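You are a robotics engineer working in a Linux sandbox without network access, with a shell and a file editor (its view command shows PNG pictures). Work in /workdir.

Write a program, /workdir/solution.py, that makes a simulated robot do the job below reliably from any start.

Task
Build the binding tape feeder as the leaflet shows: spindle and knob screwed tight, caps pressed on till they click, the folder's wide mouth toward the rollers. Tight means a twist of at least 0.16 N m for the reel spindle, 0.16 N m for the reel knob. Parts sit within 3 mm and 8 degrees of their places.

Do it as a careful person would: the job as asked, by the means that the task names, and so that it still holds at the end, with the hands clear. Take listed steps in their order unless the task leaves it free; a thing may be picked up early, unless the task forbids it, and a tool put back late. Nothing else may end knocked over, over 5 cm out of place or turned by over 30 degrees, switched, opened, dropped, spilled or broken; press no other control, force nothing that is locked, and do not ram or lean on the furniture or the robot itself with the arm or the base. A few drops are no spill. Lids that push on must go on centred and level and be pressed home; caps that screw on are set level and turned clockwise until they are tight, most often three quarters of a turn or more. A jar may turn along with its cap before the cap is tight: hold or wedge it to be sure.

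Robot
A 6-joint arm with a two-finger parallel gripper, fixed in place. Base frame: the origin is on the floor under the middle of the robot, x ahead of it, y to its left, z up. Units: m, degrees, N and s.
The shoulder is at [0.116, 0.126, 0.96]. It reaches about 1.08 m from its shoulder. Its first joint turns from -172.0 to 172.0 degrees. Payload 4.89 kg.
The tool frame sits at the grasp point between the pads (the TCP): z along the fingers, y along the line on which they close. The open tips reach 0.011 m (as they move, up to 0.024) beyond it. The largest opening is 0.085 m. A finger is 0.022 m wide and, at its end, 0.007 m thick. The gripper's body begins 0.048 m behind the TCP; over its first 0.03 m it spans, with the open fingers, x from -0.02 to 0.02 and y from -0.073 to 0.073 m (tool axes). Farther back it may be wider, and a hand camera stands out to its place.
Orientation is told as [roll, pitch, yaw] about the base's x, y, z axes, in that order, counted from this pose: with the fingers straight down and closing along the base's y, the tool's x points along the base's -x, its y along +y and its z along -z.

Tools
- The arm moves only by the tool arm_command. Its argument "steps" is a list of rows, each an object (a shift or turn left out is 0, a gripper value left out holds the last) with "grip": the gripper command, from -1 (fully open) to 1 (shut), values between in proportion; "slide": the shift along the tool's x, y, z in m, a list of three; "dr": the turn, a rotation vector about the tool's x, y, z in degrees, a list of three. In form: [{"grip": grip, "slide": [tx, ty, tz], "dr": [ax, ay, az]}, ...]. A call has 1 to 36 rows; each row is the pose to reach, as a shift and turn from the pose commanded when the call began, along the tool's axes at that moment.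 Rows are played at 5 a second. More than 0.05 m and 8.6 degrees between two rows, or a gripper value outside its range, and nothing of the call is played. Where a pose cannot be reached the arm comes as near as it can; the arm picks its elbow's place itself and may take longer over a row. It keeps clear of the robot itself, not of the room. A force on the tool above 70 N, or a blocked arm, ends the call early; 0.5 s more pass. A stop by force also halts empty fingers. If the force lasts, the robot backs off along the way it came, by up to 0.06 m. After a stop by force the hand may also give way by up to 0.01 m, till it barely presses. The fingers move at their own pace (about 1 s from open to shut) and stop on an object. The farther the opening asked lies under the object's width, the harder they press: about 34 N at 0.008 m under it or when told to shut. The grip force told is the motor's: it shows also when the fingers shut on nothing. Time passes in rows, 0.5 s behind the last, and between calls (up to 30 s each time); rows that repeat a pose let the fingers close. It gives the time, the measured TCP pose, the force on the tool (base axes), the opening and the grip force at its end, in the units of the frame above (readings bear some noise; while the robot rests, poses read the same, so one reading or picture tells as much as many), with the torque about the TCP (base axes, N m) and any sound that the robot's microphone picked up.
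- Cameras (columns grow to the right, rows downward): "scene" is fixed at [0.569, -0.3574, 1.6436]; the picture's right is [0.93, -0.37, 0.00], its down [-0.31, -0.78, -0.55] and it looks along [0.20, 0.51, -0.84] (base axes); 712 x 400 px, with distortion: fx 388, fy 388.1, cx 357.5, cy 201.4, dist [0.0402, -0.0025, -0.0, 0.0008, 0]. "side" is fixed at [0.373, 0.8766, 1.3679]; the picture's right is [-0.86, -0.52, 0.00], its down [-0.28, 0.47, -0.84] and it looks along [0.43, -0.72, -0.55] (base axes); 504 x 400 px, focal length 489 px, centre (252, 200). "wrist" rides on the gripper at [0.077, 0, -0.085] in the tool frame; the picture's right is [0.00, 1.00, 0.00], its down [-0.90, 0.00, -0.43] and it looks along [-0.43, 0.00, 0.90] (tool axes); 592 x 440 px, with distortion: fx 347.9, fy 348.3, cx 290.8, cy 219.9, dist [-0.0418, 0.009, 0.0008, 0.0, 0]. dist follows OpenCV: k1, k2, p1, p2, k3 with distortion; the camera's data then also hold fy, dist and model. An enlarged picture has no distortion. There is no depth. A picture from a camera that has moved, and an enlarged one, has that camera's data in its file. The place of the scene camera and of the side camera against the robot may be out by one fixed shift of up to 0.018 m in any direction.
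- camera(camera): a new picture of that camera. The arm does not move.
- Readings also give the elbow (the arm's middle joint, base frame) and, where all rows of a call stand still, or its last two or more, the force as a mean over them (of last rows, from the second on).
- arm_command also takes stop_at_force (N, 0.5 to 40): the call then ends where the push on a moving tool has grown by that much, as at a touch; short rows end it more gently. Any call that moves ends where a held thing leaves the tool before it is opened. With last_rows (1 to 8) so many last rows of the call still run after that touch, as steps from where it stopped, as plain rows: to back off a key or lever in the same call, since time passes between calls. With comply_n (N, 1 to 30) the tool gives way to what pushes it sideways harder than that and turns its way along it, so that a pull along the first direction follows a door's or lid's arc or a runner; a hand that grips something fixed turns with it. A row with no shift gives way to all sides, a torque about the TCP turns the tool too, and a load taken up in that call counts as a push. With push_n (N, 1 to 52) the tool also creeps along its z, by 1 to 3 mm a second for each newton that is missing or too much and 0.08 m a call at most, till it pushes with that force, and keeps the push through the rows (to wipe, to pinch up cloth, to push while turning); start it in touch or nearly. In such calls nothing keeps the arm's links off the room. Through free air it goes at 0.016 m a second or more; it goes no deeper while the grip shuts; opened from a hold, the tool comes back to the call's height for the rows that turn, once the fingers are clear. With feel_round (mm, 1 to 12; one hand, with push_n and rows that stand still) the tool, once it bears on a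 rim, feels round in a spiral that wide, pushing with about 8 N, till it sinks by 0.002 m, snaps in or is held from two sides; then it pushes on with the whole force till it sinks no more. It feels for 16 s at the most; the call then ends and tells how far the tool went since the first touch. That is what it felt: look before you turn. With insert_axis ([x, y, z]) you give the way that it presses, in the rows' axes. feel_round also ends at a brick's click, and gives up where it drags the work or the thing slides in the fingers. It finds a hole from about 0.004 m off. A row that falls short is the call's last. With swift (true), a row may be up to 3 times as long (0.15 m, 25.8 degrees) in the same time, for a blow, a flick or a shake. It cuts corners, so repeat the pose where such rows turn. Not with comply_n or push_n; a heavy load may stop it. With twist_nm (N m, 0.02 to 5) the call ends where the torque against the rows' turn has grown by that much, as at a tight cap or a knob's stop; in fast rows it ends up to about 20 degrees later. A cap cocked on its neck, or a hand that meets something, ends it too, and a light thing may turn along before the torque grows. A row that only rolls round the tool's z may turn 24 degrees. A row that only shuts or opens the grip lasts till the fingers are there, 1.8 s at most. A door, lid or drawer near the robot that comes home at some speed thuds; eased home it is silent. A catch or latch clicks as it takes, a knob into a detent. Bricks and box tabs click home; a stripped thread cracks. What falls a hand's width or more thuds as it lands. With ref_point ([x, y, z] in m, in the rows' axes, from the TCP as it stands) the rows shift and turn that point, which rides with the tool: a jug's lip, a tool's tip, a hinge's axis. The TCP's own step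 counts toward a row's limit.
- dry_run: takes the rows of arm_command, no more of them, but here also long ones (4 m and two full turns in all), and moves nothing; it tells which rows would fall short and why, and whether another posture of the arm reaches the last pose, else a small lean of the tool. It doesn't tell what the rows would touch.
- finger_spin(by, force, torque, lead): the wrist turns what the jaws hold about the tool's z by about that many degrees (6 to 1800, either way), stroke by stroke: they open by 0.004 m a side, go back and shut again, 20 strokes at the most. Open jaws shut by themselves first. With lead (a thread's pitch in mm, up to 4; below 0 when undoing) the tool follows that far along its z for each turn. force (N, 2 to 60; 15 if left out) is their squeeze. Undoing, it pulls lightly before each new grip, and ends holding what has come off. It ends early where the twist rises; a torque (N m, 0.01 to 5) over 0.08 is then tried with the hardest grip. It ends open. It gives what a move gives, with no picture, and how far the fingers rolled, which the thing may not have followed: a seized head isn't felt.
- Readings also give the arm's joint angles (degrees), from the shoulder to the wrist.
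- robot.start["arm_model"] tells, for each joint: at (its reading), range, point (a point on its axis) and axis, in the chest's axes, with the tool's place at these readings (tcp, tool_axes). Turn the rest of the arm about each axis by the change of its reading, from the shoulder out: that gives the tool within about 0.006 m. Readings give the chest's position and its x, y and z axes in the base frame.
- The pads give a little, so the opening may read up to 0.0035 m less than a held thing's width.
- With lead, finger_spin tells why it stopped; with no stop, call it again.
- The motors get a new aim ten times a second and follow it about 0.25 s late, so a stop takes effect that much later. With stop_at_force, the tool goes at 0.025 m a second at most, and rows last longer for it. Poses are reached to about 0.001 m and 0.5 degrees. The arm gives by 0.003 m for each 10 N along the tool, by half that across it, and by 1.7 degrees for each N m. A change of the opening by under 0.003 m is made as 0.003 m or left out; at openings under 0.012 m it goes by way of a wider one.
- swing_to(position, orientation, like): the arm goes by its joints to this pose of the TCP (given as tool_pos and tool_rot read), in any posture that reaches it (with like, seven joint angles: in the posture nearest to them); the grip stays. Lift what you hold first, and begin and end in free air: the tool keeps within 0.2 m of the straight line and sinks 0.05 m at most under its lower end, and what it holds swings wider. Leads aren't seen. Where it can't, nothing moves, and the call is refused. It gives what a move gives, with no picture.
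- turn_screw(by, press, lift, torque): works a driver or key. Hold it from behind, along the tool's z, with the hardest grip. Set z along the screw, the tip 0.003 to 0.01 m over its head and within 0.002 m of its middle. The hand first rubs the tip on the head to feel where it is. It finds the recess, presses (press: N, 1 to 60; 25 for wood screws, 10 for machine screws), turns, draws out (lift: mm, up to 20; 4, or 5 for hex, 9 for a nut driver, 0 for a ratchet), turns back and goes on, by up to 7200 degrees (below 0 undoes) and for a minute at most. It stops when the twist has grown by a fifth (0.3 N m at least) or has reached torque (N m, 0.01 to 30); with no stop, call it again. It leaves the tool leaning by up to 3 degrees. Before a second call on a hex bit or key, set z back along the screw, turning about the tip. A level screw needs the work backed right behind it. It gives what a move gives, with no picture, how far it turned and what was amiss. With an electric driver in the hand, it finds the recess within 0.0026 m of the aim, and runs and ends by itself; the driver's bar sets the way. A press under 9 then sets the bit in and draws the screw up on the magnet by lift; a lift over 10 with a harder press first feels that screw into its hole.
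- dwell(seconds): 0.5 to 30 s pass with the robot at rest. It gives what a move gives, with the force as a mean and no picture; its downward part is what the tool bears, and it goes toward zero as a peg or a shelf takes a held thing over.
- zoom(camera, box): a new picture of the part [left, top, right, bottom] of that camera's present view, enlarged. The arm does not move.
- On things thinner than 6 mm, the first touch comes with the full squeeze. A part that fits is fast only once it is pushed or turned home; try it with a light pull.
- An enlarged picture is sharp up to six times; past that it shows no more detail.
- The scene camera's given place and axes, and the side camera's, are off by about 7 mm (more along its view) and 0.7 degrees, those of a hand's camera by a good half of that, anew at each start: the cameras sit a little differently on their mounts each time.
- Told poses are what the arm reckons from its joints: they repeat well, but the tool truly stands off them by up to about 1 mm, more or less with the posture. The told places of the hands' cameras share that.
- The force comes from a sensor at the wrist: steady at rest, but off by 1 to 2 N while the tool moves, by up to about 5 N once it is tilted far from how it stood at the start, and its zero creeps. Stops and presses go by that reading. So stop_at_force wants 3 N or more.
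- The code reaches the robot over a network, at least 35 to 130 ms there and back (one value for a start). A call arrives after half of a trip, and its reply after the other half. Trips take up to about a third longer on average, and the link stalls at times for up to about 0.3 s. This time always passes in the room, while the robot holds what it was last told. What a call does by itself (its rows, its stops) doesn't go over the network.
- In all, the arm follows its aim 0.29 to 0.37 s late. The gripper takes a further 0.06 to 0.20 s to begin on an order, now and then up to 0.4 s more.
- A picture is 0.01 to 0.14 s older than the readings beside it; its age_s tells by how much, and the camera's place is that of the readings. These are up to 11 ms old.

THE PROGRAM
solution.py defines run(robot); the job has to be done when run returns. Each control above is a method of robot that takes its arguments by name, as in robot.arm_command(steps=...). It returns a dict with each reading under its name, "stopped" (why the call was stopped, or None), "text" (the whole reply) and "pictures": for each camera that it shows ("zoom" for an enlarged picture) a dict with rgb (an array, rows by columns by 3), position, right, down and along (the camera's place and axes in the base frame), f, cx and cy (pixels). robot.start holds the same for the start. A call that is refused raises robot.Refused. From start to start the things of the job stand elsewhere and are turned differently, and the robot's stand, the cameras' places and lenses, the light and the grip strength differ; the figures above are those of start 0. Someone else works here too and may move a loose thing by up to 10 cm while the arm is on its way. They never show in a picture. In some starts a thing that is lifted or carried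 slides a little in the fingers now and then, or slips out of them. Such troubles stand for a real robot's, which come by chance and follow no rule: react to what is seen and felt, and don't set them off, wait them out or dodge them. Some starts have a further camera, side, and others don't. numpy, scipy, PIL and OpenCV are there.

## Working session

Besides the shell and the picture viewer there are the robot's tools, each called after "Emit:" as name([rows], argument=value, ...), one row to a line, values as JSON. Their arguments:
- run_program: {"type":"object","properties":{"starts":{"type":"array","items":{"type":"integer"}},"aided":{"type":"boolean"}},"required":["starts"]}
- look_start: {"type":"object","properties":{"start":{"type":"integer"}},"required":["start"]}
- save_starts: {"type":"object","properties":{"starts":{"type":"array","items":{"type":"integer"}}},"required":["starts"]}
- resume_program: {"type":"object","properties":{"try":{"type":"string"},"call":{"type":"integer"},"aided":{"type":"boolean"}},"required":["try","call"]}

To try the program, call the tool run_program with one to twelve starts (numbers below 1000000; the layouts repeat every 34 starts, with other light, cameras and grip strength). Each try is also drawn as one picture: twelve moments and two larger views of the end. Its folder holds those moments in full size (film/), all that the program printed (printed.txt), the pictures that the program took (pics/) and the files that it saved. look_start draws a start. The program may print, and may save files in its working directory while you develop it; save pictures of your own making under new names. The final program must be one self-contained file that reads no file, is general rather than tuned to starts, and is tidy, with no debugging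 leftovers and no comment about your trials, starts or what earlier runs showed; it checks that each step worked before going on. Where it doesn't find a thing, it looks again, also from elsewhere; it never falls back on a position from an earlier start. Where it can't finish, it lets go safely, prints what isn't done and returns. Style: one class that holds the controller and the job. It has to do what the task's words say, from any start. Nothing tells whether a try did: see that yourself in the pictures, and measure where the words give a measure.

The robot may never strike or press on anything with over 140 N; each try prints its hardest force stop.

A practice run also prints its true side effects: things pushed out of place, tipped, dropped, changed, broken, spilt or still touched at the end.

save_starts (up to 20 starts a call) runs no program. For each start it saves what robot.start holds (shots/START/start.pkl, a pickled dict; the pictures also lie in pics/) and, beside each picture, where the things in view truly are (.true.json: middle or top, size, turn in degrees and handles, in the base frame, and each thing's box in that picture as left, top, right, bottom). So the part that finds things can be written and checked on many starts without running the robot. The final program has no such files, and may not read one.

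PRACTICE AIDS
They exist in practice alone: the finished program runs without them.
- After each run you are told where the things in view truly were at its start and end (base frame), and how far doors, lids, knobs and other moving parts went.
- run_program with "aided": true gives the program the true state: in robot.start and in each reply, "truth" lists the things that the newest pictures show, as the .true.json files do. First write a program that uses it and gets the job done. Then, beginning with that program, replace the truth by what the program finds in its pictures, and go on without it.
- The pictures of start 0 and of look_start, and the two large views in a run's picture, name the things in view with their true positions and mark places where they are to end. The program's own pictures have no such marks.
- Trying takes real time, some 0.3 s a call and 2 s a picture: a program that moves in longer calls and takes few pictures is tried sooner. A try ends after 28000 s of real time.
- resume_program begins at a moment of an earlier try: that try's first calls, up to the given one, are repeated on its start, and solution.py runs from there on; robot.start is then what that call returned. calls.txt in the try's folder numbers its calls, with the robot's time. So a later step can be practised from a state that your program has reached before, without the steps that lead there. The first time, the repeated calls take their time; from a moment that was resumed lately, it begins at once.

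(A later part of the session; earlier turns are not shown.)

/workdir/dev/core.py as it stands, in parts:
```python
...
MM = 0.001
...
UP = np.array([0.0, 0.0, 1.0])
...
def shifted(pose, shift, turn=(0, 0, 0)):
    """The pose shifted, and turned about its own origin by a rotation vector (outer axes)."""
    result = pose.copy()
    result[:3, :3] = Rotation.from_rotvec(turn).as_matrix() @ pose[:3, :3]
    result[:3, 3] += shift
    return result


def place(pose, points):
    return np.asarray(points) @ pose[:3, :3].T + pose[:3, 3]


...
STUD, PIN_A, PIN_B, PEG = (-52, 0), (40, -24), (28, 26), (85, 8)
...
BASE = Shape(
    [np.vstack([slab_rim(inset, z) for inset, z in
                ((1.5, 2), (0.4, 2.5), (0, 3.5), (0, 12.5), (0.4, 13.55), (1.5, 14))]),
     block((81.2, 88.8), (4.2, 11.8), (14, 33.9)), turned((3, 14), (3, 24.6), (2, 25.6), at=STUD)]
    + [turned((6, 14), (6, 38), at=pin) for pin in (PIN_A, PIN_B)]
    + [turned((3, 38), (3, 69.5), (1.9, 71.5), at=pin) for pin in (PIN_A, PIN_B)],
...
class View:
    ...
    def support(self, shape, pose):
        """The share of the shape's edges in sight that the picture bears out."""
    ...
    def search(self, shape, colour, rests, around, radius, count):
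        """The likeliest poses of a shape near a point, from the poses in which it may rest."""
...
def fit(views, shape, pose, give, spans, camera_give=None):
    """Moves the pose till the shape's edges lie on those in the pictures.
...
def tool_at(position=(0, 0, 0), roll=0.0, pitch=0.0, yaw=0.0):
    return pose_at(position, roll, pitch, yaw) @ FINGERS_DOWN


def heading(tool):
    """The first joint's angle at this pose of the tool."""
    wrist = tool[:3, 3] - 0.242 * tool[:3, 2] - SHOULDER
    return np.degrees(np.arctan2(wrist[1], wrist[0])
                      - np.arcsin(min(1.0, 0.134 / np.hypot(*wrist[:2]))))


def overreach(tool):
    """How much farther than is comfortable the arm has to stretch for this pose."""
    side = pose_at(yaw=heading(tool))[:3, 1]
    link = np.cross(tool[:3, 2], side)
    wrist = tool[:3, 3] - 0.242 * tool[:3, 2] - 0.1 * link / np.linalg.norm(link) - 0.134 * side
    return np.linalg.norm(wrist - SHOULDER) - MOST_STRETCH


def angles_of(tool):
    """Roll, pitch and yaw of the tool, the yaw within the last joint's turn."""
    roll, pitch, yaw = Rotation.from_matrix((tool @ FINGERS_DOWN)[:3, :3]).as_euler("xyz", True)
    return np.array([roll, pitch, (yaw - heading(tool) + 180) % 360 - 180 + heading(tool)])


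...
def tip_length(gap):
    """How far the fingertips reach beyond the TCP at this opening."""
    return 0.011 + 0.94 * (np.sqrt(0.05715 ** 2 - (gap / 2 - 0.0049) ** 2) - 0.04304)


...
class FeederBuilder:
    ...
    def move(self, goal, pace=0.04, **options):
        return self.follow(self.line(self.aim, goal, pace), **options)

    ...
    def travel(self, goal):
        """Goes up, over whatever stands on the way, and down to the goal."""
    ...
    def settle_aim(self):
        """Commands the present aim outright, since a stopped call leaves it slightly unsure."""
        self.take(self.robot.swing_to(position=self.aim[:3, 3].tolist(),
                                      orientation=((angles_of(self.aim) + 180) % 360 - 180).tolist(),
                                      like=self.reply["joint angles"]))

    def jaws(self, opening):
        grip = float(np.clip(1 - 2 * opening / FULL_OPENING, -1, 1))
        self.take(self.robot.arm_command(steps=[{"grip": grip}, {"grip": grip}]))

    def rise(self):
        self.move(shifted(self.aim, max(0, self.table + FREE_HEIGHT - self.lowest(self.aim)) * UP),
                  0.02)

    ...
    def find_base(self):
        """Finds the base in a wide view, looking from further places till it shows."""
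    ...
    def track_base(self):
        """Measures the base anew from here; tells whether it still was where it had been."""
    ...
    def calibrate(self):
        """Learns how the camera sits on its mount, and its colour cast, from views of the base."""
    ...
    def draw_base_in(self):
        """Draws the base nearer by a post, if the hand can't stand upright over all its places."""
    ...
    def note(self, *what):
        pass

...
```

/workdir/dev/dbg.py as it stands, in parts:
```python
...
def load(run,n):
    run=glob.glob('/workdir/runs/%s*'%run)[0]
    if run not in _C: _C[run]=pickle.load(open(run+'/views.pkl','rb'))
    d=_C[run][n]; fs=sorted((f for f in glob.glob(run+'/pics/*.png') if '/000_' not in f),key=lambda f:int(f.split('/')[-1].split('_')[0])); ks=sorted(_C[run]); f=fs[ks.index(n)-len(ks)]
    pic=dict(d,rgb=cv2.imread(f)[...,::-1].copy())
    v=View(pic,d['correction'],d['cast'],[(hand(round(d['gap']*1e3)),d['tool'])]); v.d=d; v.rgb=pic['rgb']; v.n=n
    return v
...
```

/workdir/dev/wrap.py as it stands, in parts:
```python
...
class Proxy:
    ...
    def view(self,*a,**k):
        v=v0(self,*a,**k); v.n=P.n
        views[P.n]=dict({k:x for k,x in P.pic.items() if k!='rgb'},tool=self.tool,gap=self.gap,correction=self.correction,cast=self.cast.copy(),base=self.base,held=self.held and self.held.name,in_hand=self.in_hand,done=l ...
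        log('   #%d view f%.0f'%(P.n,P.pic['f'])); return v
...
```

View /workdir/dev/m.png

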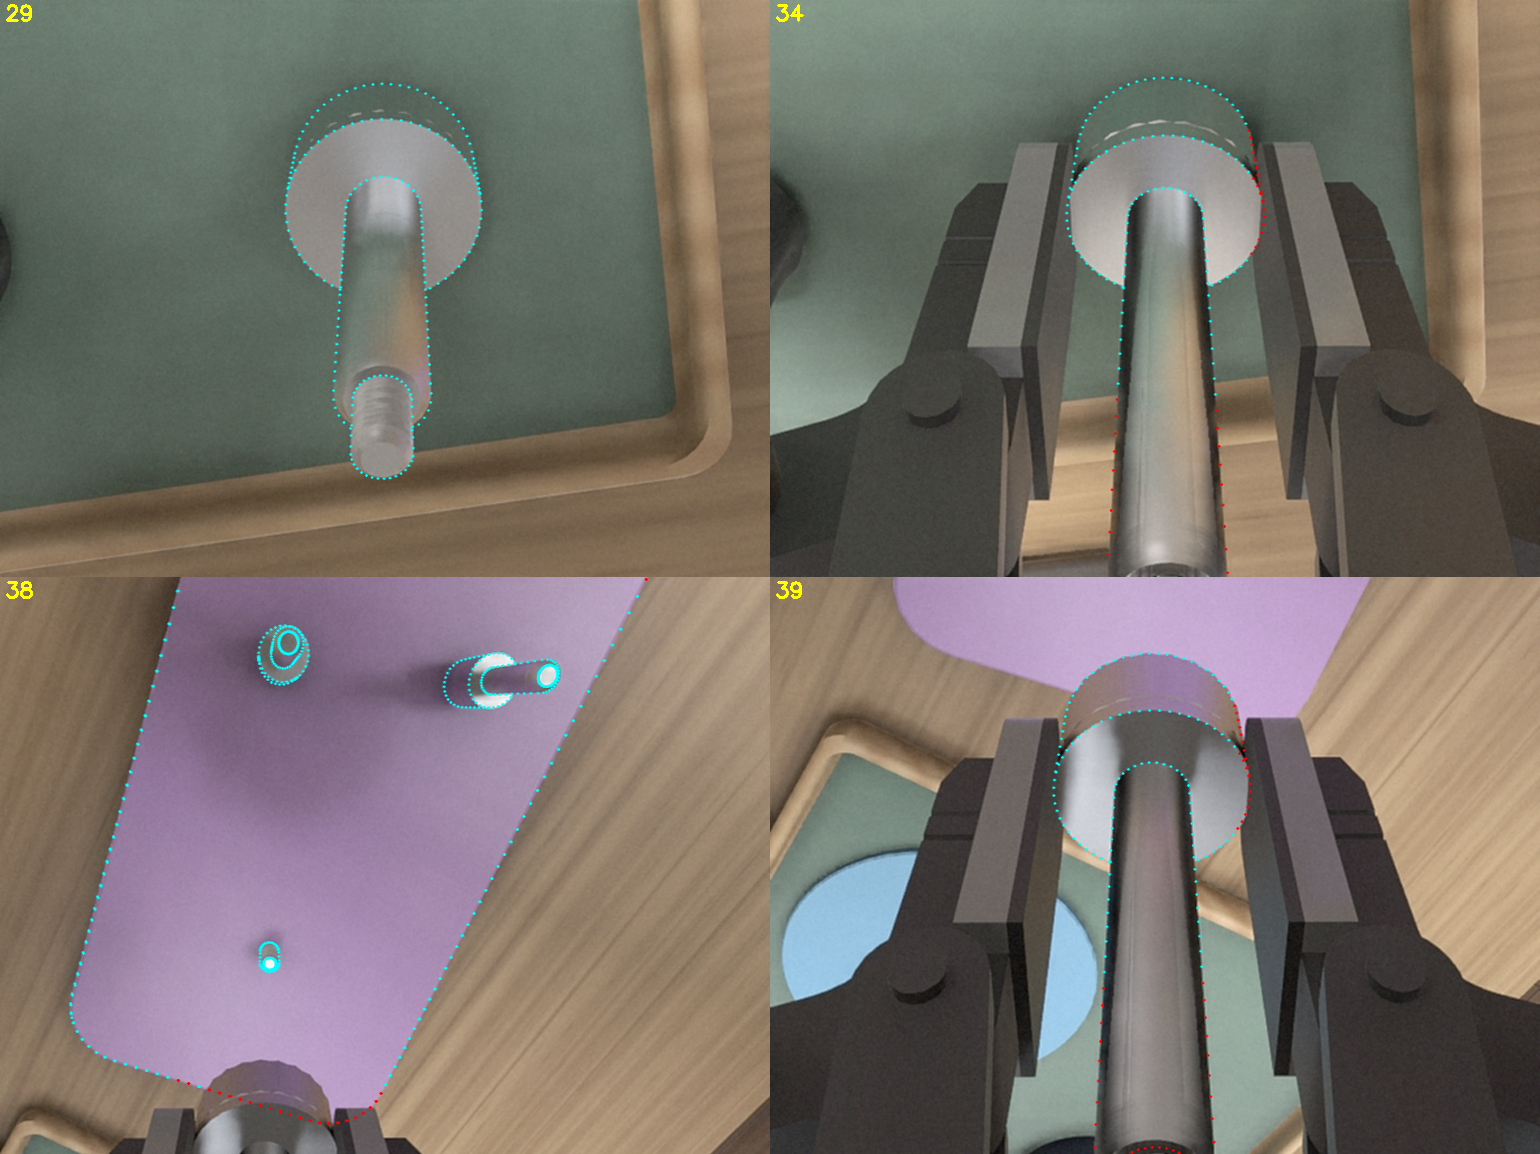

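```bash
cd /workdir && cat > dev/t.py <<'EOF'
from dbg import *
import re
for run in ['013_start0','013_start3','013_start16','013_start5','012_start15']:
    V=pickle.load(open(glob.glob('/workdir/runs/%s*'%run)[0]+'/views.pkl','rb'))
    ks=sorted(V)
    cal=[k for k in ks if V[k]['base'] is not None and np.allclose(V[k]['correction'],np.eye(4)) and 'dist' not in V[k] or (V[k]['base'] is not None and np.allclose(V[k]['correction'],np.eye(4)) and V[k].get('dist') is None)][-6:]
    corr=V[ks[-1]]['correction']; 
    base=V[cal[-1]]['fits'][-1][2]
    print(run,cal,corr[:3,3]*1e3,Rotation.from_matrix(corr[:3,:3]).as_rotvec(degrees=True))
    for k in cal:
        v=load(run,k); v.eye=v.eye@corr
        p=fit([v],BASE,base,(5,5,5,2,2,2),(1.5,1,0.7,0.5,0.5,.5))
        rv=Rotation.from_matrix(p[:3,:3]@base[:3,:3].T).as_rotvec(degrees=True)
        T=v.d['tool']
        print('  ',k,'d',(p-base)[:3,3]*1e3,'rot world',rv,'rot tool',rv@T[:3,:3],'sup %.2f'%v.support(BASE,p),angles_of(T), 'dist %.3f'%np.linalg.norm(v.eye[:3,3]-base[:3,3]))
EOF
cd dev && python3 t.py
```

```text
013_start0 [5, 7, 10, 12, 14, 16] [-0.35 -1.18  9.03] [ 0.2   0.09 -0.17]
   5 d [ 0.03 -0.03  0.03] rot world [-0.05  0.12 -0.02] rot tool [0.02 0.13 0.02] sup 0.93 [ 0.08 -0.18 11.38] dist 0.380
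   7 d [ 0.01  0.04 -0.18] rot world [ 0.13  0.35 -0.1 ] rot tool [0.25 0.27 0.1 ] sup 0.91 [  0.02   0.29 -63.43] dist 0.246
   10 d [-0.02 -0.07  0.31] rot world [ 0.02 -0.1   0.  ] rot tool [ 0.1  -0.02 -0.  ] sup 0.94 [ 0.15 -0.04 86.29] dist 0.247
   12 d [-0.33 -0.14  0.3 ] rot world [-0.05  0.06 -0.03] rot tool [0.05 0.07 0.01] sup 0.93 [  0.1  -25.16  11.41] dist 0.277
   14 d [-0.01  0.11 -0.07] rot world [-0.06  0.16 -0.03] rot tool [0.01 0.17 0.03] sup 0.94 [ 0.03 -0.11 16.13] dist 0.253
   16 d [-0.15 -0.2   0.28] rot world [-0.04  0.14  0.03] rot tool [ 0.03  0.15 -0.03] sup 0.93 [-0.22  0.02  6.9 ] dist 0.257
013_start3 [5, 7, 10, 12, 14, 16] [-3.79  2.51  1.47] [ 0.35 -0.03  0.09]
   5 d [-0.18  0.02  0.2 ] rot world [ 0.04 -0.08  0.04] rot tool [-0.03 -0.08 -0.04] sup 0.92 [-0.15  0.02  4.54] dist 0.382
   7 d [ 0.1  -0.11 -0.54] rot world [ 0.04 -0.16 -0.05] rot tool [-0.16 -0.01  0.05] sup 0.91 [ -0.01   0.05 -70.36] dist 0.250
   10 d [ 0.14 -0.01 -0.37] rot world [ 0.05 -0.26 -0.  ] rot tool [ 0.25 -0.09  0.  ] sup 0.92 [-0.03 -0.14 79.54] dist 0.246
   12 d [-0.26 -0.26  0.37] rot world [ 0.07 -0.2  -0.  ] rot tool [-0.05 -0.21  0.03] sup 0.91 [  0.09 -25.03   4.45] dist 0.281
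   14 d [0.04 0.1  0.02] rot world [ 0.01 -0.12  0.06] rot tool [ 0.01 -0.12 -0.06] sup 0.89 [0.13 0.02 9.17] dist 0.257
   16 d [ 0.03  0.08 -0.  ] rot world [-0.03 -0.03  0.01] rot tool [ 0.03 -0.03 -0.01] sup 0.92 [ 0.3  -0.06  0.26] dist 0.256
013_start16 [5, 7, 10, 12, 14, 16] [0.6  8.02 3.77] [-0.03 -0.04  0.4 ]
   5 d [-0.15 -0.08  0.16] rot world [-0.05 -0.01 -0.03] rot tool [0.05 0.   0.03] sup 0.91 [-0.19 -0.03 19.19] dist 0.380
   7 d [ 0.08 -0.03 -0.15] rot world [-0.11 -0.26 -0.02] rot tool [-0.16 -0.24  0.02] sup 0.85 [  0.03   0.16 -55.76] dist 0.244
   10 d [ 0.12 -0.06 -0.52] rot world [-0.15 -0.18 -0.03] rot tool [0.17 0.16 0.03] sup 0.92 [-0.42  0.05 94.37] dist 0.243
   12 d [-0.28 -0.12  0.33] rot world [ 0.02 -0.13 -0.05] rot tool [ 0.04 -0.13  0.03] sup 0.84 [  0.14 -25.    18.97] dist 0.283
   14 d [-0.03  0.23  0.15] rot world [-0.03 -0.18  0.03] rot tool [ 0.09 -0.15 -0.03] sup 0.80 [ 0.03 -0.16 23.52] dist 0.245
   16 d [-0.01 -0.05  0.05] rot world [ 0.01 -0.12  0.03] rot tool [ 0.02 -0.12 -0.03] sup 0.90 [-0.01 -0.13 14.65] dist 0.264
013_start5 [20, 22, 25, 27, 29, 31] [ 1.27  1.17 -3.63] [-0.12 -0.01 -0.3 ]
   20 d [-0.14 -0.01  0.28] rot world [-0.03  0.15 -0.04] rot tool [0.02 0.15 0.04] sup 0.95 [ 0.13 -0.16  4.56] dist 0.378
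   22 d [-0.1   0.06 -0.09] rot world [ 0.1   0.2  -0.07] rot tool [0.15 0.16 0.07] sup 0.92 [ -0.1    0.08 -70.24] dist 0.244
   25 d [-0.04 -0.17  0.25] rot world [ 0.03 -0.03 -0.02] rot tool [ 0.02 -0.04  0.02] sup 0.95 [ 0.08 -0.25 79.34] dist 0.245
   27 d [-0.17 -0.12  0.16] rot world [0.04 0.03 0.07] rot tool [-0.06  0.03 -0.05] sup 0.92 [  0.19 -25.21   4.49] dist 0.278
   29 d [ 0.04  0.12 -0.03] rot world [-0.01  0.12 -0.01] rot tool [-0.01  0.12  0.01] sup 0.94 [ 0.17 -0.13  9.63] dist 0.245
   31 d [ 0.01  0.03 -0.  ] rot world [-0.02  0.1  -0.02] rot tool [0.02 0.1  0.02] sup 0.95 [-0.21  0.   -0.64] dist 0.259
012_start15 [20, 22, 25, 27, 29, 31] [-0.07  0.7  -4.26] [-0.01 -0.28  0.2 ]
   20 d [-0.41 -0.03  0.46] rot world [ 0.01 -0.02 -0.  ] rot tool [-0.   -0.03  0.  ] sup 0.94 [-0.01  0.13  9.01] dist 0.380
   22 d [-0.2   0.21 -0.14] rot world [ 0.07  0.12 -0.02] rot tool [0.08 0.12 0.02] sup 0.90 [ -0.28   0.11 -65.83] dist 0.246
   25 d [-0.01 -0.24  0.18] rot world [ 0.06 -0.17 -0.  ] rot tool [ 0.16 -0.07  0.  ] sup 0.93 [-0.01 -0.22 83.81] dist 0.246
   27 d [-0.   -0.07  0.19] rot world [ 0.09 -0.16 -0.01] rot tool [-0.05 -0.17  0.04] sup 0.94 [ -0.26 -25.14   9.02] dist 0.278
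   29 d [ 0.02  0.04 -0.01] rot world [-0.01 -0.1   0.02] rot tool [ 0.04 -0.09 -0.02] sup 0.91 [-0.04  0.13 14.07] dist 0.251
   31 d [-0.17 -0.01  0.3 ] rot world [-0.02 -0.02  0.02] rot tool [ 0.02 -0.02 -0.02] sup 0.91 [0.15 0.13 3.85] dist 0.256
```

```bash
cd /workdir && sed -n 84,165p runs/013_start0/log.txt | grep -v NOTE | cut -c4-150 | sed 's/arm_c //; s/stopped in.*//'
```

```text
#44 t79 n9 {'stop_at_force': 12} pos[0.8822, 0.2217, 0.8013] rot[0.2, 0.3, 119.2] F[-5.2, -1.2, 0.6] T[-0.14, 0.08, -0.02] gap25.6/34  stoppe
#45 t81 n2  pos[0.8822, 0.2217, 0.8013] rot[0.2, 0.3, 119.2] F[-0.4, 0.3, 0.3] T[-0.04, -0.02, 0.02] gap25.6/21  
#46 t82 n1  pos[0.8823, 0.2217, 0.8013] rot[0.3, 0.2, 119.2] F[-4.8, -1.1, 2.9] T[-0.07, 0.04, 0.0] gap25.6/21  
#47 t86 n12 {'twist_nm': 0.1} pos[0.8826, 0.22, 0.8005] rot[0.0, -0.3, -104.0] F[-4.7, -6.2, 1.2] T[-0.22, 0.07, 0.05] gap25.6/21  
#48 t88 n2  pos[0.8826, 0.22, 0.8005] rot[0.0, -0.3, -104.1] F[0.1, 0.5, 0.2] T[-0.07, 0.02, 0.01] gap34.0/0  
#49 t91 n12  pos[0.8836, 0.2221, 0.8006] rot[-0.2, 0.3, 115.9] F[-0.2, 0.5, -0.4] T[-0.08, -0.03, 0.01] gap34.0/0  
#50 t92 n2  pos[0.8822, 0.2215, 0.8007] rot[0.1, 0.2, 115.8] F[-4.4, -1.2, 0.7] T[-0.07, 0.06, -0.01] gap25.6/19  
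#51 t93 n1  pos[0.8822, 0.2215, 0.8007] rot[0.1, 0.2, 115.9] F[-5.1, -1.2, 2.5] T[-0.1, 0.07, -0.02] gap25.6/19  
#52 t97 n12 {'twist_nm': 0.1} pos[0.8824, 0.2201, 0.7998] rot[0.1, -0.4, -103.7] F[-3.6, -4.2, 0.6] T[-0.09, 0.02, 0.03] gap26.0/19  
#53 t99 n2  pos[0.8824, 0.2201, 0.7998] rot[0.1, -0.4, -103.8] F[-0.2, 0.2, 0.2] T[-0.03, -0.04, 0.01] gap34.0/0  
#54 t102 n12  pos[0.8833, 0.222, 0.7998] rot[-0.2, 0.2, 115.9] F[-0.2, 0.2, 0.2] T[-0.04, -0.03, 0.02] gap34.0/0  
#55 t104 n2  pos[0.8822, 0.2217, 0.7999] rot[0.0, 0.2, 115.8] F[-5.0, -1.1, 1.0] T[-0.09, -0.01, 0.0] gap26.0/19  
#56 t104 n1  pos[0.8822, 0.2217, 0.7999] rot[0.1, 0.2, 115.8] F[-5.3, -1.3, 2.9] T[-0.07, 0.04, 0.0] gap26.0/19  
#57 t108 n12 {'twist_nm': 0.1} pos[0.8827, 0.2213, 0.799] rot[0.1, 0.0, -104.0] F[-1.3, -2.0, 0.6] T[-0.1, -0.02, 0.04] gap25.6/18  
#58 t109 n2  pos[0.8831, 0.2223, 0.7989] rot[0.1, 0.1, -104.0] F[-0.3, 0.4, -0.1] T[-0.05, -0.05, 0.01] gap34.0/0  
#59 t112 n12  pos[0.8832, 0.2221, 0.7991] rot[0.0, 0.2, 116.2] F[-0.6, 0.2, 0.0] T[-0.04, -0.08, 0.03] gap34.0/0  
#60 t114 n2  pos[0.8825, 0.2217, 0.7992] rot[0.3, 0.2, 116.2] F[-4.7, -1.2, 1.1] T[-0.06, -0.02, -0.01] gap25.6/19  
#61 t114 n1  pos[0.8825, 0.2218, 0.7992] rot[0.3, 0.2, 116.2] F[-5.1, -1.2, 2.5] T[-0.07, 0.02, -0.01] gap25.6/20  
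#62 t118 n12 {'twist_nm': 0.1} pos[0.8823, 0.2201, 0.7983] rot[0.0, -0.3, -103.9] F[-3.2, -4.4, 0.8] T[-0.19, 0.01, 0.05] gap25.6/19  
#63 t119 n2  pos[0.8823, 0.22, 0.7983] rot[0.0, -0.3, -104.0] F[-0.1, 0.5, 0.4] T[-0.07, -0.03, 0.01] gap34.0/0  
#64 t122 n12  pos[0.8834, 0.2223, 0.7984] rot[-0.2, 0.2, 115.9] F[-0.5, 0.4, 0.1] T[-0.07, -0.06, 0.02] gap34.0/0  
#65 t124 n2  pos[0.8822, 0.2218, 0.7985] rot[0.1, 0.2, 115.9] F[-4.8, -1.1, 1.1] T[-0.09, 0.03, -0.02] gap26.0/19  
#66 t125 n1  pos[0.8822, 0.2218, 0.7985] rot[0.1, 0.2, 115.9] F[-5.2, -1.0, 2.9] T[-0.11, 0.08, -0.01] gap26.0/19  
#67 t128 n12 {'twist_nm': 0.1} pos[0.8827, 0.2204, 0.7978] rot[-0.1, -0.2, -103.8] F[-2.9, -3.3, 1.2] T[-0.12, 0.04, 0.03] gap26.0/19  
#68 t130 n2  pos[0.8828, 0.2204, 0.7978] rot[-0.1, -0.3, -103.9] F[0.0, 0.4, -0.2] T[-0.08, 0.0, 0.01] gap34.0/0  
#69 t134 n12  pos[0.8833, 0.2224, 0.7975] rot[-0.1, 0.1, 116.1] F[-0.4, 0.6, -0.3] T[-0.09, -0.05, 0.02] gap34.0/0  
#70 t135 n2  pos[0.8822, 0.2217, 0.7977] rot[0.2, 0.0, 116.1] F[-4.5, -1.0, 0.7] T[-0.1, 0.02, -0.02] gap25.6/19  
#71 t136 n1  pos[0.8822, 0.2217, 0.7977] rot[0.2, 0.0, 116.1] F[-5.5, -1.1, 2.6] T[-0.1, -0.01, -0.02] gap25.6/19  
#72 t139 n12 {'twist_nm': 0.1} pos[0.8825, 0.22, 0.7968] rot[0.0, -0.3, -104.1] F[-3.6, -4.3, 1.4] T[-0.19, 0.09, 0.03] gap25.6/19  
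#73 t141 n2  pos[0.8825, 0.2199, 0.7968] rot[0.0, -0.3, -104.3] F[0.1, 0.5, 0.3] T[-0.08, 0.01, 0.0] gap34.0/0  
#74 t144 n12  pos[0.8833, 0.2223, 0.797] rot[-0.2, 0.2, 115.9] F[0.0, 0.1, 0.3] T[-0.01, 0.0, 0.0] gap34.0/0  
#75 t145 n2  pos[0.8824, 0.2218, 0.7968] rot[0.2, 0.2, 115.8] F[-4.6, -1.3, 1.3] T[-0.06, 0.05, -0.02] gap25.6/18  
#76 t146 n1  pos[0.8824, 0.2218, 0.7968] rot[0.2, 0.2, 115.8] F[-5.3, -1.4, 3.2] T[-0.06, 0.06, -0.03] gap25.6/19  
#77 t150 n12 {'twist_nm': 0.1} pos[0.8825, 0.2202, 0.7963] rot[0.2, -0.3, -104.1] F[-3.6, -3.7, 0.4] T[-0.15, 0.05, 0.04] gap26.0/19  
#78 t152 n2  pos[0.8825, 0.2201, 0.7963] rot[0.2, -0.3, -104.2] F[-0.3, 0.4, 0.2] T[-0.06, -0.04, 0.01] gap34.0/0  
#79 t155 n12  pos[0.8833, 0.2222, 0.7959] rot[-0.2, 0.2, 116.0] F[-0.2, 0.8, 0.2] T[-0.13, -0.04, 0.0] gap34.0/0  
#80 t156 n2  pos[0.8824, 0.2218, 0.7959] rot[0.1, 0.1, 116.0] F[-4.8, -1.0, 1.1] T[-0.11, 0.04, -0.02] gap26.0/19  
#81 t157 n1  pos[0.8824, 0.2218, 0.7959] rot[0.1, 0.1, 116.0] F[-4.8, -1.2, 0.8] T[-0.09, 0.04, -0.02] gap26.0/20  
#82 t160 n12 {'twist_nm': 0.1} pos[0.8828, 0.2214, 0.7952] rot[0.0, -0.1, -104.2] F[-2.8, -3.7, 1.0] T[-0.11, 0.02, 0.03] gap25.2/18  
#83 t162 n2  pos[0.8828, 0.2213, 0.7952] rot[0.0, -0.1, -104.3] F[-0.1, 0.1, 0.4] T[-0.02, -0.02, 0.01] gap34.0/0  
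#84 t165 n12  pos[0.8832, 0.2221, 0.7951] rot[-0.1, 0.0, 116.0] F[-0.7, 0.0, -0.3] T[0.0, -0.11, 0.01] gap34.0/0  
#85 t167 n2  pos[0.8823, 0.2219, 0.7952] rot[0.1, 0.2, 116.0] F[-4.6, -1.0, 0.6] T[-0.06, 0.1, -0.01] gap25.6/19  
#86 t168 n1  pos[0.8823, 0.2219, 0.7952] rot[0.1, 0.3, 116.0] F[-4.4, -1.1, 0.4] T[-0.03, 0.12, -0.01] gap25.6/19  
#87 t172 n12 {'twist_nm': 0.1} pos[0.8825, 0.2201, 0.7946] rot[0.1, -0.4, -104.0] F[-3.6, -3.7, 0.5] T[-0.16, 0.13, 0.04] gap25.6/19  
#88 t173 n2  pos[0.8825, 0.22, 0.7946] rot[0.1, -0.4, -104.2] F[-0.1, 0.3, -0.1] T[-0.04, -0.03, 0.02] gap34.0/0  
#89 t176 n12  pos[0.8833, 0.2222, 0.7943] rot[-0.2, 0.2, 116.0] F[0.2, 0.3, -0.2] T[-0.05, 0.02, 0.01] gap34.0/0  
#90 t178 n2  pos[0.8824, 0.2218, 0.7945] rot[0.1, 0.1, 116.0] F[-4.9, -1.5, 0.5] T[-0.06, 0.01, -0.03] gap26.0/19  
#91 t179 n1  pos[0.8824, 0.2218, 0.7945] rot[0.1, 0.1, 116.0] F[-5.0, -1.5, 0.3] T[-0.05, -0.01, -0.03] gap26.0/19  
#92 t182 n12 {'twist_nm': 0.1} pos[0.8827, 0.2219, 0.7938] rot[0.0, -0.1, -86.7] F[-1.2, -0.7, -0.1] T[0.05, -0.09, -0.11] gap25.6/18  stoppe
#93 t183 n2  pos[0.8827, 0.2219, 0.7937] rot[-0.1, -0.1, -85.7] F[0.0, 0.1, -0.2] T[-0.02, -0.01, 0.01] gap33.6/0  
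#94 t185 n7  pos[0.8827, 0.2219, 0.7938] rot[0.0, 0.1, 37.2] F[-0.2, 0.1, -0.1] T[-0.02, -0.04, 0.01] gap33.6/0  
#95 t187 n2  pos[0.8831, 0.2211, 0.7936] rot[-0.1, 0.1, 37.2] F[1.4, -1.5, -0.2] T[-0.08, -0.08, 0.0] gap26.0/34  
#96 t192 n30 {'twist_nm': 0.24} pos[0.8829, 0.2209, 0.7937] rot[-0.2, 0.0, 14.0] F[0.1, 0.2, -0.1] T[-0.02, 0.01, -0.17] gap25.6/34  stopped 
#97 t194 n2  pos[0.8829, 0.2209, 0.7937] rot[-0.2, 0.0, 14.5] F[-0.1, 0.2, -0.1] T[-0.02, -0.01, 0.02] gap36.3/0  
#98 t195 n5  pos[0.8831, 0.2211, 0.8844] rot[-0.2, -0.1, 14.5] F[-0.2, 0.4, -0.5] T[-0.08, -0.03, 0.0] gap36.3/0  
#99 t197 n2  pos[0.8831, 0.2211, 0.8841] rot[-0.2, 0.0, 14.5] F[0.0, 0.3, -0.6] T[-0.06, 0.0, 0.0] gap85.3/0  
#100 view f476
_base(V100,<[890.8 170.4 750.8] yaw-80.9 up[0. 0. 1.]>) -> (0.895,<[891.5 170.7 750.8] yaw-81.0 up[0. 0. 1.]>)  [0.0s]
_base(V100,<[890.8 170.4 750.8] yaw-80.9 up[0. 0. 1.]>) -> (0.895,<[891.5 170.7 750.8] yaw-81.0 up[0. 0. 1.]>)  [0.1s]
#101 view f1166
seated(spindle(-52, 0)) -> True  [0.2s]
emble(spindle(-52, 0)) -> None  [1.4s]
#102 t200 n10  pos[0.7517, -0.0268, 0.8806] rot[0.2, -0.2, -42.7] F[-0.3, 0.7, 0.2] T[-0.1, -0.04, 0.01] gap85.3/0  
#103 view f348
htings(V103,bush) -> ((0.988,<[768.  -41.9 755.1] yaw0.0 up[0. 0. 1.]>))  [0.3s]
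#104 t204 n13  pos[0.7515, -0.058, 0.8798] rot[-0.1, -0.1, 37.4] F[0.0, 0.5, 0.1] T[-0.07, 0.01, 0.01] gap85.3/0  
#105 view f1493
firm(bush,V103) -> <[767.5 -41.4 756.4] yaw0.0 up[0. 0. 1.]>  [0.1s]
d(bush) -> <[767.5 -41.4 756.4] yaw0.0 up[0. 0. 1.]>  [0.4s]
```

```bash
cd /workdir && cat > solution.py <<'EOF'
import sys; sys.path.insert(0,'/workdir/dev')
import wrap
from core import *
def hook(b):
    b.find_base(); b.calibrate(); b.draw_base_in()
    b.note('MARK views')
    for h,yaws in ((0.125,(-150,-90,-30,30,90,150)),(0.25,(150,90,30,-30,-90,-150))):
        for y in yaws:
            p=place(b.base,[0,0,h]); t=tool_at(p); t=tool_at(p,yaw=heading(t)+y)
            while overreach(t)>0: t=shifted(t,[-0.005,0,0])
            b.travel(t); b.view(place(b.base,BASE.points),0.015)
    b.note('MARK touch')
    p=place(b.base,np.r_[PIN_A,0]*MM)
    for y in (-90,0,90):
        t=tool_at(p+(0.050+tip_length(0.006))*UP); t=tool_at(t[:3,3],yaw=heading(t)+y)
        b.travel(t) if False else None
        b.travel(shifted(t,0.06*UP)); b.jaws(0.02); b.track_base(); b.move(t,0.01); b.settle_aim()
        b.note('pin',place(b.base,np.r_[PIN_A,0]*MM)*1e3); b.jaws(0); b.view(); b.jaws(0.02); b.rise()
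def run(robot): wrap.run(robot,hook)
EOF
```

```text
(no output)
```

Emit:
run_program(starts=[0,5,16])

```text
start 0: the program ran to its end; ended at 98 s after 68 calls; force stops 0; side effects: none; picture: runs/014_start0/film.png
truly, at the start (base frame, m): feeder base middle [0.89, 0.169, 0.786], turned -81.0 degrees; nylon bush middle [0.767, -0.043, 0.759], turned -90.0 degrees; lower disc middle [0.872, 0.55, 0.767], turned -93.0 degrees; binding tape roll middle [0.768, 0.48, 0.765], turned -93.0 degrees; upper disc middle [0.865, 0.4, 0.762], turned -93.0 degrees; guide roller middle [0.867, -0.182, 0.768], turned -90.0 degrees; guide roller middle [0.867, -0.242, 0.768], turned -90.0 degrees; tape folder middle [0.767, -0.115, 0.779], turned -90.0 degrees; reel spindle middle [0.867, -0.042, 0.792], turned -90.0 degrees; reel knob middle [0.867, -0.112, 0.763], turned -90.0 degrees; roller cap middle [0.767, -0.193, 0.76], turned -90.0 degrees; roller cap middle [0.767, -0.248, 0.76], turned -90.0 degrees
truly, at the end (base frame, m): feeder base middle [0.89, 0.169, 0.786], turned -81.0 degrees; nylon bush middle [0.767, -0.043, 0.759], turned -90.0 degrees; lower disc middle [0.872, 0.55, 0.767], turned -93.0 degrees; binding tape roll middle [0.768, 0.48, 0.765], turned -93.0 degrees; upper disc middle [0.865, 0.4, 0.762], turned -93.0 degrees; guide roller middle [0.867, -0.182, 0.768], turned -90.0 degrees; guide roller middle [0.867, -0.242, 0.768], turned -90.0 degrees; tape folder middle [0.767, -0.115, 0.779], turned -90.0 degrees; reel spindle middle [0.867, -0.042, 0.792], turned -90.0 degrees; reel knob middle [0.867, -0.112, 0.763], turned -90.0 degrees; roller cap middle [0.767, -0.193, 0.76], turned -90.0 degrees;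 roller cap middle [0.767, -0.248, 0.76], turned -90.0 degrees; tape feeder leaflet middle [1.135, 0.165, 0.883], turned -90.0 degrees; roller tray middle [0.812, -0.147, 0.756], turned -90.0 degrees; reel tray middle [0.828, 0.477, 0.756], turned -93.0 degrees; sewing pedal middle [1.06, 0.457, 0.785], turned to -0.0 degrees (shut 0.0, open 11.0)
truly, parts that move: sewing pedal turns from 0 (shut) to 11 (open) degrees: -0 at the start, -0 to -0 on the way, -0 at the end
sim 98s real 50s calls 68

start 5: the program ran to its end; ended at 117 s after 83 calls; force stops 0; side effects: none; picture: runs/014_start5/film.png
truly, at the start (base frame, m): feeder base middle [0.802, 0.061, 0.786], turned -99.0 degrees; nylon bush middle [0.685, -0.12, 0.759], turned -90.0 degrees; lower disc middle [0.759, 0.433, 0.767], turned -91.0 degrees; binding tape roll middle [0.657, 0.361, 0.765], turned -91.0 degrees; upper disc middle [0.755, 0.283, 0.762], turned -91.0 degrees; guide roller middle [0.785, -0.26, 0.768], turned -90.0 degrees; guide roller middle [0.785, -0.32, 0.768], turned -90.0 degrees; tape folder middle [0.685, -0.192, 0.779], turned -90.0 degrees; reel spindle middle [0.785, -0.12, 0.792], turned -90.0 degrees; reel knob middle [0.785, -0.19, 0.763], turned -90.0 degrees; roller cap middle [0.685, -0.27, 0.76], turned -90.0 degrees; roller cap middle [0.685, -0.325, 0.76], turned -90.0 degrees; reel tray middle [0.717, 0.359, 0.756], turned -91.0 degrees
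truly, at the end (base frame, m): feeder base middle [0.802, 0.061, 0.786], turned -99.0 degrees; nylon bush middle [0.685, -0.12, 0.759], turned -90.0 degrees; lower disc middle [0.759, 0.433, 0.767], turned -91.0 degrees; binding tape roll middle [0.657, 0.361, 0.765], turned -91.0 degrees; upper disc middle [0.755, 0.283, 0.762], turned -91.0 degrees; guide roller middle [0.785, -0.26, 0.768], turned -90.0 degrees; guide roller middle [0.785, -0.32, 0.768], turned -90.0 degrees; tape folder middle [0.685, -0.192, 0.779], turned -90.0 degrees; reel spindle middle [0.785, -0.12, 0.792], turned -90.0 degrees; reel knob middle [0.785, -0.19, 0.763], turned -90.0 degrees; roller cap middle [0.685, -0.27, 0.76], turned -90.0 degrees; roller cap middle [0.685, -0.325, 0.76], turned -90.0 degrees; tape feeder leaflet middle [1.035, 0.065, 0.883], turned -90.0 degrees; roller tray middle [0.73, -0.225, 0.756], turned -90.0 degrees; reel tray middle [0.717, 0.359, 0.756], turned -91.0 degrees; sewing pedal middle [0.96, 0.357, 0.785], turned to -0.0 degrees (shut 0.0, open 11.0)
truly, parts that move: sewing pedal turns from 0 (shut) to 11 (open) degrees: -0 at the start, -0 to -0 on the way, -0 at the end
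sim 117s real 61s calls 83

start 16: the program ran to its end; ended at 99 s after 68 calls; force stops 0; side effects: none; picture: runs/014_start16/film.png
truly, at the start (base frame, m): feeder base middle [0.845, 0.272, 0.786], turned -90.0 degrees; nylon bush middle [0.725, 0.089, 0.759], turned -91.0 degrees; lower disc middle [0.815, 0.632, 0.767], turned -88.0 degrees; binding tape roll middle [0.717, 0.554, 0.765], turned -88.0 degrees; upper disc middle [0.82, 0.482, 0.762], turned -88.0 degrees; guide roller middle [0.822, -0.053, 0.768], turned -91.0 degrees; guide roller middle [0.821, -0.113, 0.768], turned -91.0 degrees; tape folder middle [0.723, 0.017, 0.779], turned -91.0 degrees; reel spindle middle [0.825, 0.087, 0.792], turned -91.0 degrees; reel knob middle [0.823, 0.017, 0.763], turned -91.0 degrees; roller cap middle [0.722, -0.06, 0.76], turned -91.0 degrees; roller cap middle [0.72, -0.115, 0.76], turned -91.0 degrees
truly, at the end (base frame, m): feeder base middle [0.845, 0.272, 0.786], turned -90.0 degrees; nylon bush middle [0.725, 0.089, 0.759], turned -91.0 degrees; lower disc middle [0.815, 0.632, 0.767], turned -88.0 degrees; binding tape roll middle [0.717, 0.554, 0.765], turned -88.0 degrees; upper disc middle [0.82, 0.482, 0.762], turned -88.0 degrees; guide roller middle [0.822, -0.053, 0.768], turned -91.0 degrees; guide roller middle [0.821, -0.113, 0.768], turned -91.0 degrees; tape folder middle [0.723, 0.017, 0.779], turned -91.0 degrees; reel spindle middle [0.825, 0.087, 0.792], turned -91.0 degrees; reel knob middle [0.823, 0.017, 0.763], turned -91.0 degrees; roller cap middle [0.722, -0.06, 0.76], turned -91.0 degrees; roller cap middle [0.72, -0.115, 0.76], turned -91.0 degrees; tape feeder leaflet middle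 [1.085, 0.265, 0.883], turned -90.0 degrees; roller tray middle [0.768, -0.017, 0.756], turned -91.0 degrees; reel tray middle [0.777, 0.556, 0.756], turned -88.0 degrees; sewing pedal middle [1.01, 0.557, 0.785], turned to -0.0 degrees (shut 0.0, open 11.0)
truly, parts that move: sewing pedal turns from 0 (shut) to 11 (open) degrees: -0 at the start, -0 to -0 on the way, -0 at the end
sim 99s real 51s calls 68
```

```bash
cd /workdir && cat > dev/t.py <<'EOF'
from dbg import *
import re
for run in ['014_start0','014_start5','014_start16']:
    d=glob.glob('/workdir/runs/%s*'%run)[0]
    V=pickle.load(open(d+'/views.pkl','rb')); L=open(d+'/log.txt').read()
    a=L.split('MARK views')[1].split('MARK touch')
    ks=[int(x) for x in re.findall(r'#(\d+) view',a[0])]
    base=V[ks[0]]['base']; print(run,base[:3,3]*1e3)
    for k in ks:
        v=load(run,k)
        p0=fit([v],BASE,base,(3,3,0,0,0,2),(3,2,1.5,1,0.7,0.5,0.5))
        p=fit([v],BASE,p0,(5,5,5,2,2,2),(1.5,1,0.7,0.5,0.5,.5))
        rv=Rotation.from_matrix(p[:3,:3]@base[:3,:3].T).as_rotvec(degrees=True)
        T=v.d['tool']
        print('  ',k,'yaw %6.1f'%angles_of(T)[2],'d0',(p0-base)[:2,3]*1e3,'d',(p-base)[:3,3]*1e3,'rot world',rv,'sup %.2f'%v.support(BASE,p))
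    for l in a[1].split('\n'):
        if 'pin' in l or re.search(r'gap[0-9]\.',l): print(l[:140])
EOF
cd dev && python3 t.py
```

```text
014_start0 [890.95 170.43 750.04]
   19 yaw -147.4 d0 [-0.07 -0.38] d [-0.07 -0.49 -0.07] rot world [ 0.4   0.2  -0.01] sup 0.82
   21 yaw  -87.5 d0 [ 0.16 -0.07] d [ 0.13 -0.05  0.17] rot world [ 0.18  0.34 -0.08] sup 0.92
   23 yaw  -27.3 d0 [ 0.07 -0.38] d [ 0.09 -0.39  0.07] rot world [-0.02  0.33 -0.04] sup 0.87
   25 yaw   32.5 d0 [ 0.42 -0.4 ] d [ 0.32 -0.38  0.24] rot world [-0.17  0.17 -0.05] sup 0.80
   27 yaw   92.6 d0 [0.06 0.09] d [ 0.17 -0.11  0.7 ] rot world [-0.08 -0.2   0.05] sup 0.92
   29 yaw  152.6 d0 [-0.02 -0.31] d [ 0.06 -0.22  0.56] rot world [ 0.35 -0.17  0.07] sup 0.79
   31 yaw  152.6 d0 [0.37 0.48] d [ 0.34  0.49 -0.12] rot world [ 0.37 -0.07  0.05] sup 0.87
   33 yaw   92.5 d0 [ 0.3  -0.02] d [ 0.33 -0.07  0.4 ] rot world [-0.06 -0.16  0.07] sup 0.95
   35 yaw   32.6 d0 [-0.18 -0.32] d [-0.25 -0.34  0.2 ] rot world [-0.18  0.12 -0.01] sup 0.87
   37 yaw  -27.2 d0 [-0.35 -0.12] d [-0.39 -0.15  0.14] rot world [0.07 0.45 0.02] sup 0.94
   39 yaw  -87.3 d0 [-0.62  0.23] d [-0.68  0.2   0.04] rot world [ 0.34  0.44 -0.06] sup 0.94
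   41 yaw -147.2 d0 [-0.22  0.63] d [-0.24  0.55 -0.02] rot world [0.44 0.19 0.03] sup 0.84
NOTE pin [873.61 126.61 750.04]
   #47 t70 arm_c n2  pos[0.8732, 0.1273, 0.824] rot[-0.2, 0.0, -90.5] F[-2.6, -0.1, 0.4] T[0.0, -0.04, 0.02] gap6.1/33  
NOTE pin [873.9  127.1  750.04]
   #56 t83 arm_c n2  pos[0.8736, 0.1261, 0.8246] rot[0.1, 0.0, -0.5] F[-0.4, -2.2, 0.3] T[-0.09, -0.04, 0.0] gap6.1/34  
NOTE pin [873.52 127.08 750.04]
   #65 t96 arm_c n2  pos[0.8733, 0.1269, 0.8244] rot[0.2, -0.2, 89.5] F[-2.6, 0.2, 0.4] T[-0.03, 0.0, 0.03] gap6.1/34  
014_start5 [801.98  61.39 750.76]
   34 yaw -155.5 d0 [ 0.29 -0.39] d [ 0.21 -0.41 -0.22] rot world [ 0.2  -0.02 -0.04] sup 0.83
   36 yaw  -95.5 d0 [ 0.38 -0.2 ] d [ 0.36 -0.2   0.13] rot world [ 0.19  0.11 -0.05] sup 0.93
   38 yaw  -35.6 d0 [ 0.1  -0.17] d [ 0.16 -0.21 -0.18] rot world [0.09 0.14 0.  ] sup 0.85
   40 yaw   24.2 d0 [ 0.06 -0.02] d [ 0.09 -0.03 -0.1 ] rot world [-0.04  0.14 -0.05] sup 0.82
   42 yaw   84.3 d0 [ 0.  -0.2] d [-0.   -0.29  0.09] rot world [-0.19 -0.03 -0.03] sup 0.93
   44 yaw  144.4 d0 [-0.07 -0.37] d [-0.2  -0.31 -0.44] rot world [ 0.1  -0.12 -0.01] sup 0.87
   46 yaw  144.4 d0 [-0.02 -0.03] d [-0.1   0.03 -0.48] rot world [ 0.06 -0.   -0.  ] sup 0.83
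   48 yaw   84.4 d0 [ 0.03 -0.15] d [ 0.03 -0.14 -0.12] rot world [-0.12 -0.   -0.05] sup 0.95
   50 yaw   24.3 d0 [-0.03 -0.25] d [ 0.03 -0.25 -0.22] rot world [-0.07  0.15 -0.06] sup 0.86
   52 yaw  -35.6 d0 [-0.08 -0.03] d [-0.11 -0.04  0.02] rot world [ 0.15  0.28 -0.  ] sup 0.83
   54 yaw  -95.6 d0 [0.29 0.06] d [0.25 0.06 0.2 ] rot world [ 0.29  0.12 -0.03] sup 0.95
   56 yaw -155.7 d0 [0.17 0.14] d [ 0.11  0.11 -0.15] rot world [ 0.26 -0.01 -0.02] sup 0.85
NOTE pin [772.06  25.36 750.76]
   #62 t90 arm_c n2  pos[0.7726, 0.0254, 0.825] rot[0.2, 0.0, -98.5] F[3.7, -0.2, 0.0] T[-0.05, -0.01, 0.02] gap6.1/25  
NOTE pin [772.12  25.58 750.76]
   #71 t102 arm_c n2  pos[0.7719, 0.0256, 0.825] rot[0.1, -0.2, -8.7] F[-0.6, -1.2, 0.9] T[-0.04, -0.09, 0.02] gap6.1/26  
NOTE pin [771.89  25.52 750.76]
   #80 t114 arm_c n2  pos[0.7727, 0.0259, 0.825] rot[-0.2, -0.1, 81.2] F[2.5, -0.2, 0.3] T[-0.01, -0.04, 0.01] gap6.1/26  
014_start16 [844.69 273.36 750.53]
   19 yaw -139.9 d0 [ 0.35 -0.04] d [ 0.17 -0.4  -0.55] rot world [-0.13 -0.03 -0.04] sup 0.81
   21 yaw  -80.1 d0 [0.26 0.12] d [ 0.3   0.03 -0.04] rot world [-0.08 -0.19 -0.04] sup 0.88
   23 yaw  -20.1 d0 [0.11 0.2 ] d [0.03 0.21 0.17] rot world [ 0.03 -0.01  0.04] sup 0.78
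   25 yaw   39.8 d0 [-0.11  0.07] d [-0.09  0.06 -0.11] rot world [-0.13  0.02 -0.03] sup 0.90
   27 yaw   99.9 d0 [0.23 0.05] d [ 0.25 -0.19 -0.14] rot world [-0.27 -0.1   0.04] sup 0.91
   29 yaw  160.0 d0 [0.43 0.07] d [ 0.16 -0.1  -0.59] rot world [-0.13 -0.13  0.06] sup 0.80
   31 yaw  159.9 d0 [ 0.4  -0.34] d [ 0.21 -0.49 -0.78] rot world [-0.2  -0.09  0.03] sup 0.83
   33 yaw   99.7 d0 [ 0.19 -0.67] d [ 0.2  -0.63 -0.74] rot world [-0.15 -0.12 -0.03] sup 0.94
   35 yaw   40.1 d0 [0.01 0.02] d [ 0.06  0.02 -0.23] rot world [-0.08  0.   -0.03] sup 0.93
   37 yaw  -19.9 d0 [0.38 0.11] d [ 0.42  0.1  -0.12] rot world [ 0.01 -0.08 -0.01] sup 0.89
   39 yaw  -80.2 d0 [0.67 0.19] d [ 0.69  0.16 -0.14] rot world [-0.01 -0.09 -0.06] sup 0.92
   41 yaw -140.0 d0 [0.83 0.01] d [ 0.68 -0.22 -0.79] rot world [-0.11 -0.05 -0.03] sup 0.89
NOTE pin [820.85 233.26 750.53]
   #47 t71 arm_c n2  pos[0.8208, 0.2336, 0.8251] rot[0.0, -0.1, -82.4] F[1.2, 0.0, 0.7] T[0.02, 0.07, -0.02] gap6.0/40  
NOTE pin [820.6  233.5  750.53]
   #56 t84 arm_c n2  pos[0.8208, 0.2326, 0.825] rot[0.0, 0.1, 7.4] F[0.3, -2.9, 0.5] T[0.05, -0.04, 0.0] gap6.0/39  
NOTE pin [820.69 233.18 750.53]
   #65 t96 arm_c n2  pos[0.821, 0.2334, 0.8245] rot[0.2, 0.0, 97.3] F[0.2, 0.4, 0.4] T[-0.05, -0.01, 0.01] gap6.0/40  
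```

```bash
cd /workdir && cat > dev/t2.py <<'EOF'
from dbg import *
import re
for run in ['014_start0','014_start5','013_start0']:
    d=glob.glob('/workdir/runs/%s*'%run)[0]
    V=pickle.load(open(d+'/views.pkl','rb')); last=None
    print(run)
    for l in open(d+'/log.txt'):
        m=re.search(r'pos(\[.*?\]) rot(\[.*?\])',l)
        if m: last=tool_at(eval(m[1]),*eval(m[2]))
        m=re.search(r'#(\d+) view',l)
        if m and last is not None and int(m[1]) in V and int(m[1])%2:
            T=V[int(m[1])]['tool']; print(m[1],'yaw %.0f'%angles_of(T)[2],(T-last)[:3,3]*1e3,Rotation.from_matrix(T[:3,:3]@last[:3,:3].T).as_rotvec(degrees=True))
EOF
cd dev && python3 t2.py; cat ../runs/014_start0/pics/000_wrist.json; echo; cat ../runs/014_start0/pics/001_wrist.json
```

```text
014_start0
3 yaw 10 [ 0.06 -0.06 -0.54] [ 0.   -0.02 -0.04]
5 yaw 11 [ 0.11 -0.1  -0.56] [0.07 0.01 0.03]
7 yaw -63 [-0.04  1.09 -0.48] [ 0.05  0.04 -0.06]
19 yaw -147 [ 0.88  1.38 -0.35] [0.08 0.07 0.03]
21 yaw -87 [ 0.05  1.58 -0.21] [ 0.08  0.06 -0.07]
23 yaw -27 [-0.3   0.41 -0.32] [ 0.03  0.11 -0.05]
25 yaw 32 [ 0.38 -0.44 -0.06] [ 0.04  0.05 -0.  ]
27 yaw 93 [1.33 0.04 0.08] [ 0.06 -0.06 -0.09]
29 yaw 153 [1.61 0.74 0.16] [ 0.18  0.04 -0.06]
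31 yaw 153 [ 1.75  0.61 -0.14] [ 0.18  0.04 -0.02]
33 yaw 93 [ 1.29 -0.18 -0.05] [ 0.11 -0.03  0.03]
35 yaw 33 [ 0.07 -0.31 -0.23] [ 0.06  0.03 -0.04]
37 yaw -27 [-0.19  0.39 -0.3 ] [-0.    0.06 -0.04]
39 yaw -87 [ 0.06  1.02 -0.44] [ 0.    0.13 -0.  ]
41 yaw -147 [ 0.97  1.2  -0.18] [ 0.13  0.08 -0.03]
53 yaw -1 [ 0.26  0.26 -0.34] [ 0.07  0.03 -0.04]
57 yaw -1 [ 0.25  0.03 -0.44] [ 0.05  0.03 -0.08]
014_start5
3 yaw 10 [ 0.17 -0.18  0.19] [-0.06 -0.03 -0.02]
5 yaw 5 [ 0.14 -0.06  0.06] [-0.06 -0.03 -0.07]
7 yaw -70 [-0.62 -0.8   0.2 ] [ 0.01 -0.02  0.03]
25 yaw 80 [-0.52  0.71  0.33] [-0.    0.   -0.07]
27 yaw 5 [-0.24 -0.22  0.91] [-0.   -0.01  0.01]
29 yaw 10 [ 0.24 -0.22  0.38] [ 0.03 -0.05 -0.01]
31 yaw -1 [-0.12 -0.07  0.25] [-0.02  0.04 -0.07]
59 yaw -99 [-1.02 -0.91  0.18] [ 0.05  0.04 -0.08]
63 yaw -99 [-1.18 -0.74  0.38] [ 0.04 -0.02 -0.07]
77 yaw 81 [-0.3   0.77  0.5 ] [ 0.03  0.02 -0.04]
81 yaw 81 [-0.48  0.54  0.19] [ 0.02  0.03 -0.03]
013_start0
3 yaw 10 [ 0.06 -0.06 -0.54] [ 0.   -0.02 -0.04]
5 yaw 11 [ 0.13 -0.13 -0.66] [ 0.07  0.03 -0.02]
7 yaw -63 [ 0.    1.15 -0.48] [ 0.04  0.11 -0.03]
29 yaw -10 [-0.42  0.38 -0.32] [0.01 0.06 0.01]
39 yaw 119 [ 1.53  0.05 -0.21] [ 0.14  0.04 -0.01]
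101 yaw 15 [ 0.08 -0.15 -0.26] [ 0.03 -0.02  0.03]
103 yaw -43 [-0.04  0.86 -0.54] [0.02 0.09 0.03]
105 yaw 37 [ 0.32 -0.48 -0.32] [ 0.02 -0.03 -0.07]
113 yaw -40 [-0.15  0.52 -0.21] [-0.01  0.09 -0.02]
{"position": [0.3619, -0.0216, 1.0863], "right": [0.002, 1.0, 0.0026], "down": [0.9029, -0.0029, 0.4298], "along": [0.4298, 0.0015, -0.9029], "f": 347.9, "cx": 290.8, "cy": 219.9, "fy": 348.3, "dist": [-0.0418, 0.009, 0.0008, 0.0, 0], "model": "radial", "age_s": 0.101}
{"position": [0.362, -0.0216, 1.0863], "right": [0.0017, 1.0, 0.0026], "down": [0.9028, -0.0027, 0.43], "along": [0.43, 0.0016, -0.9028], "f": 347.9, "cx": 290.8, "cy": 219.9, "fy": 348.3, "dist": [-0.0418, 0.009, 0.0008, 0.0, 0], "model": "radial", "age_s": 0.093}
```

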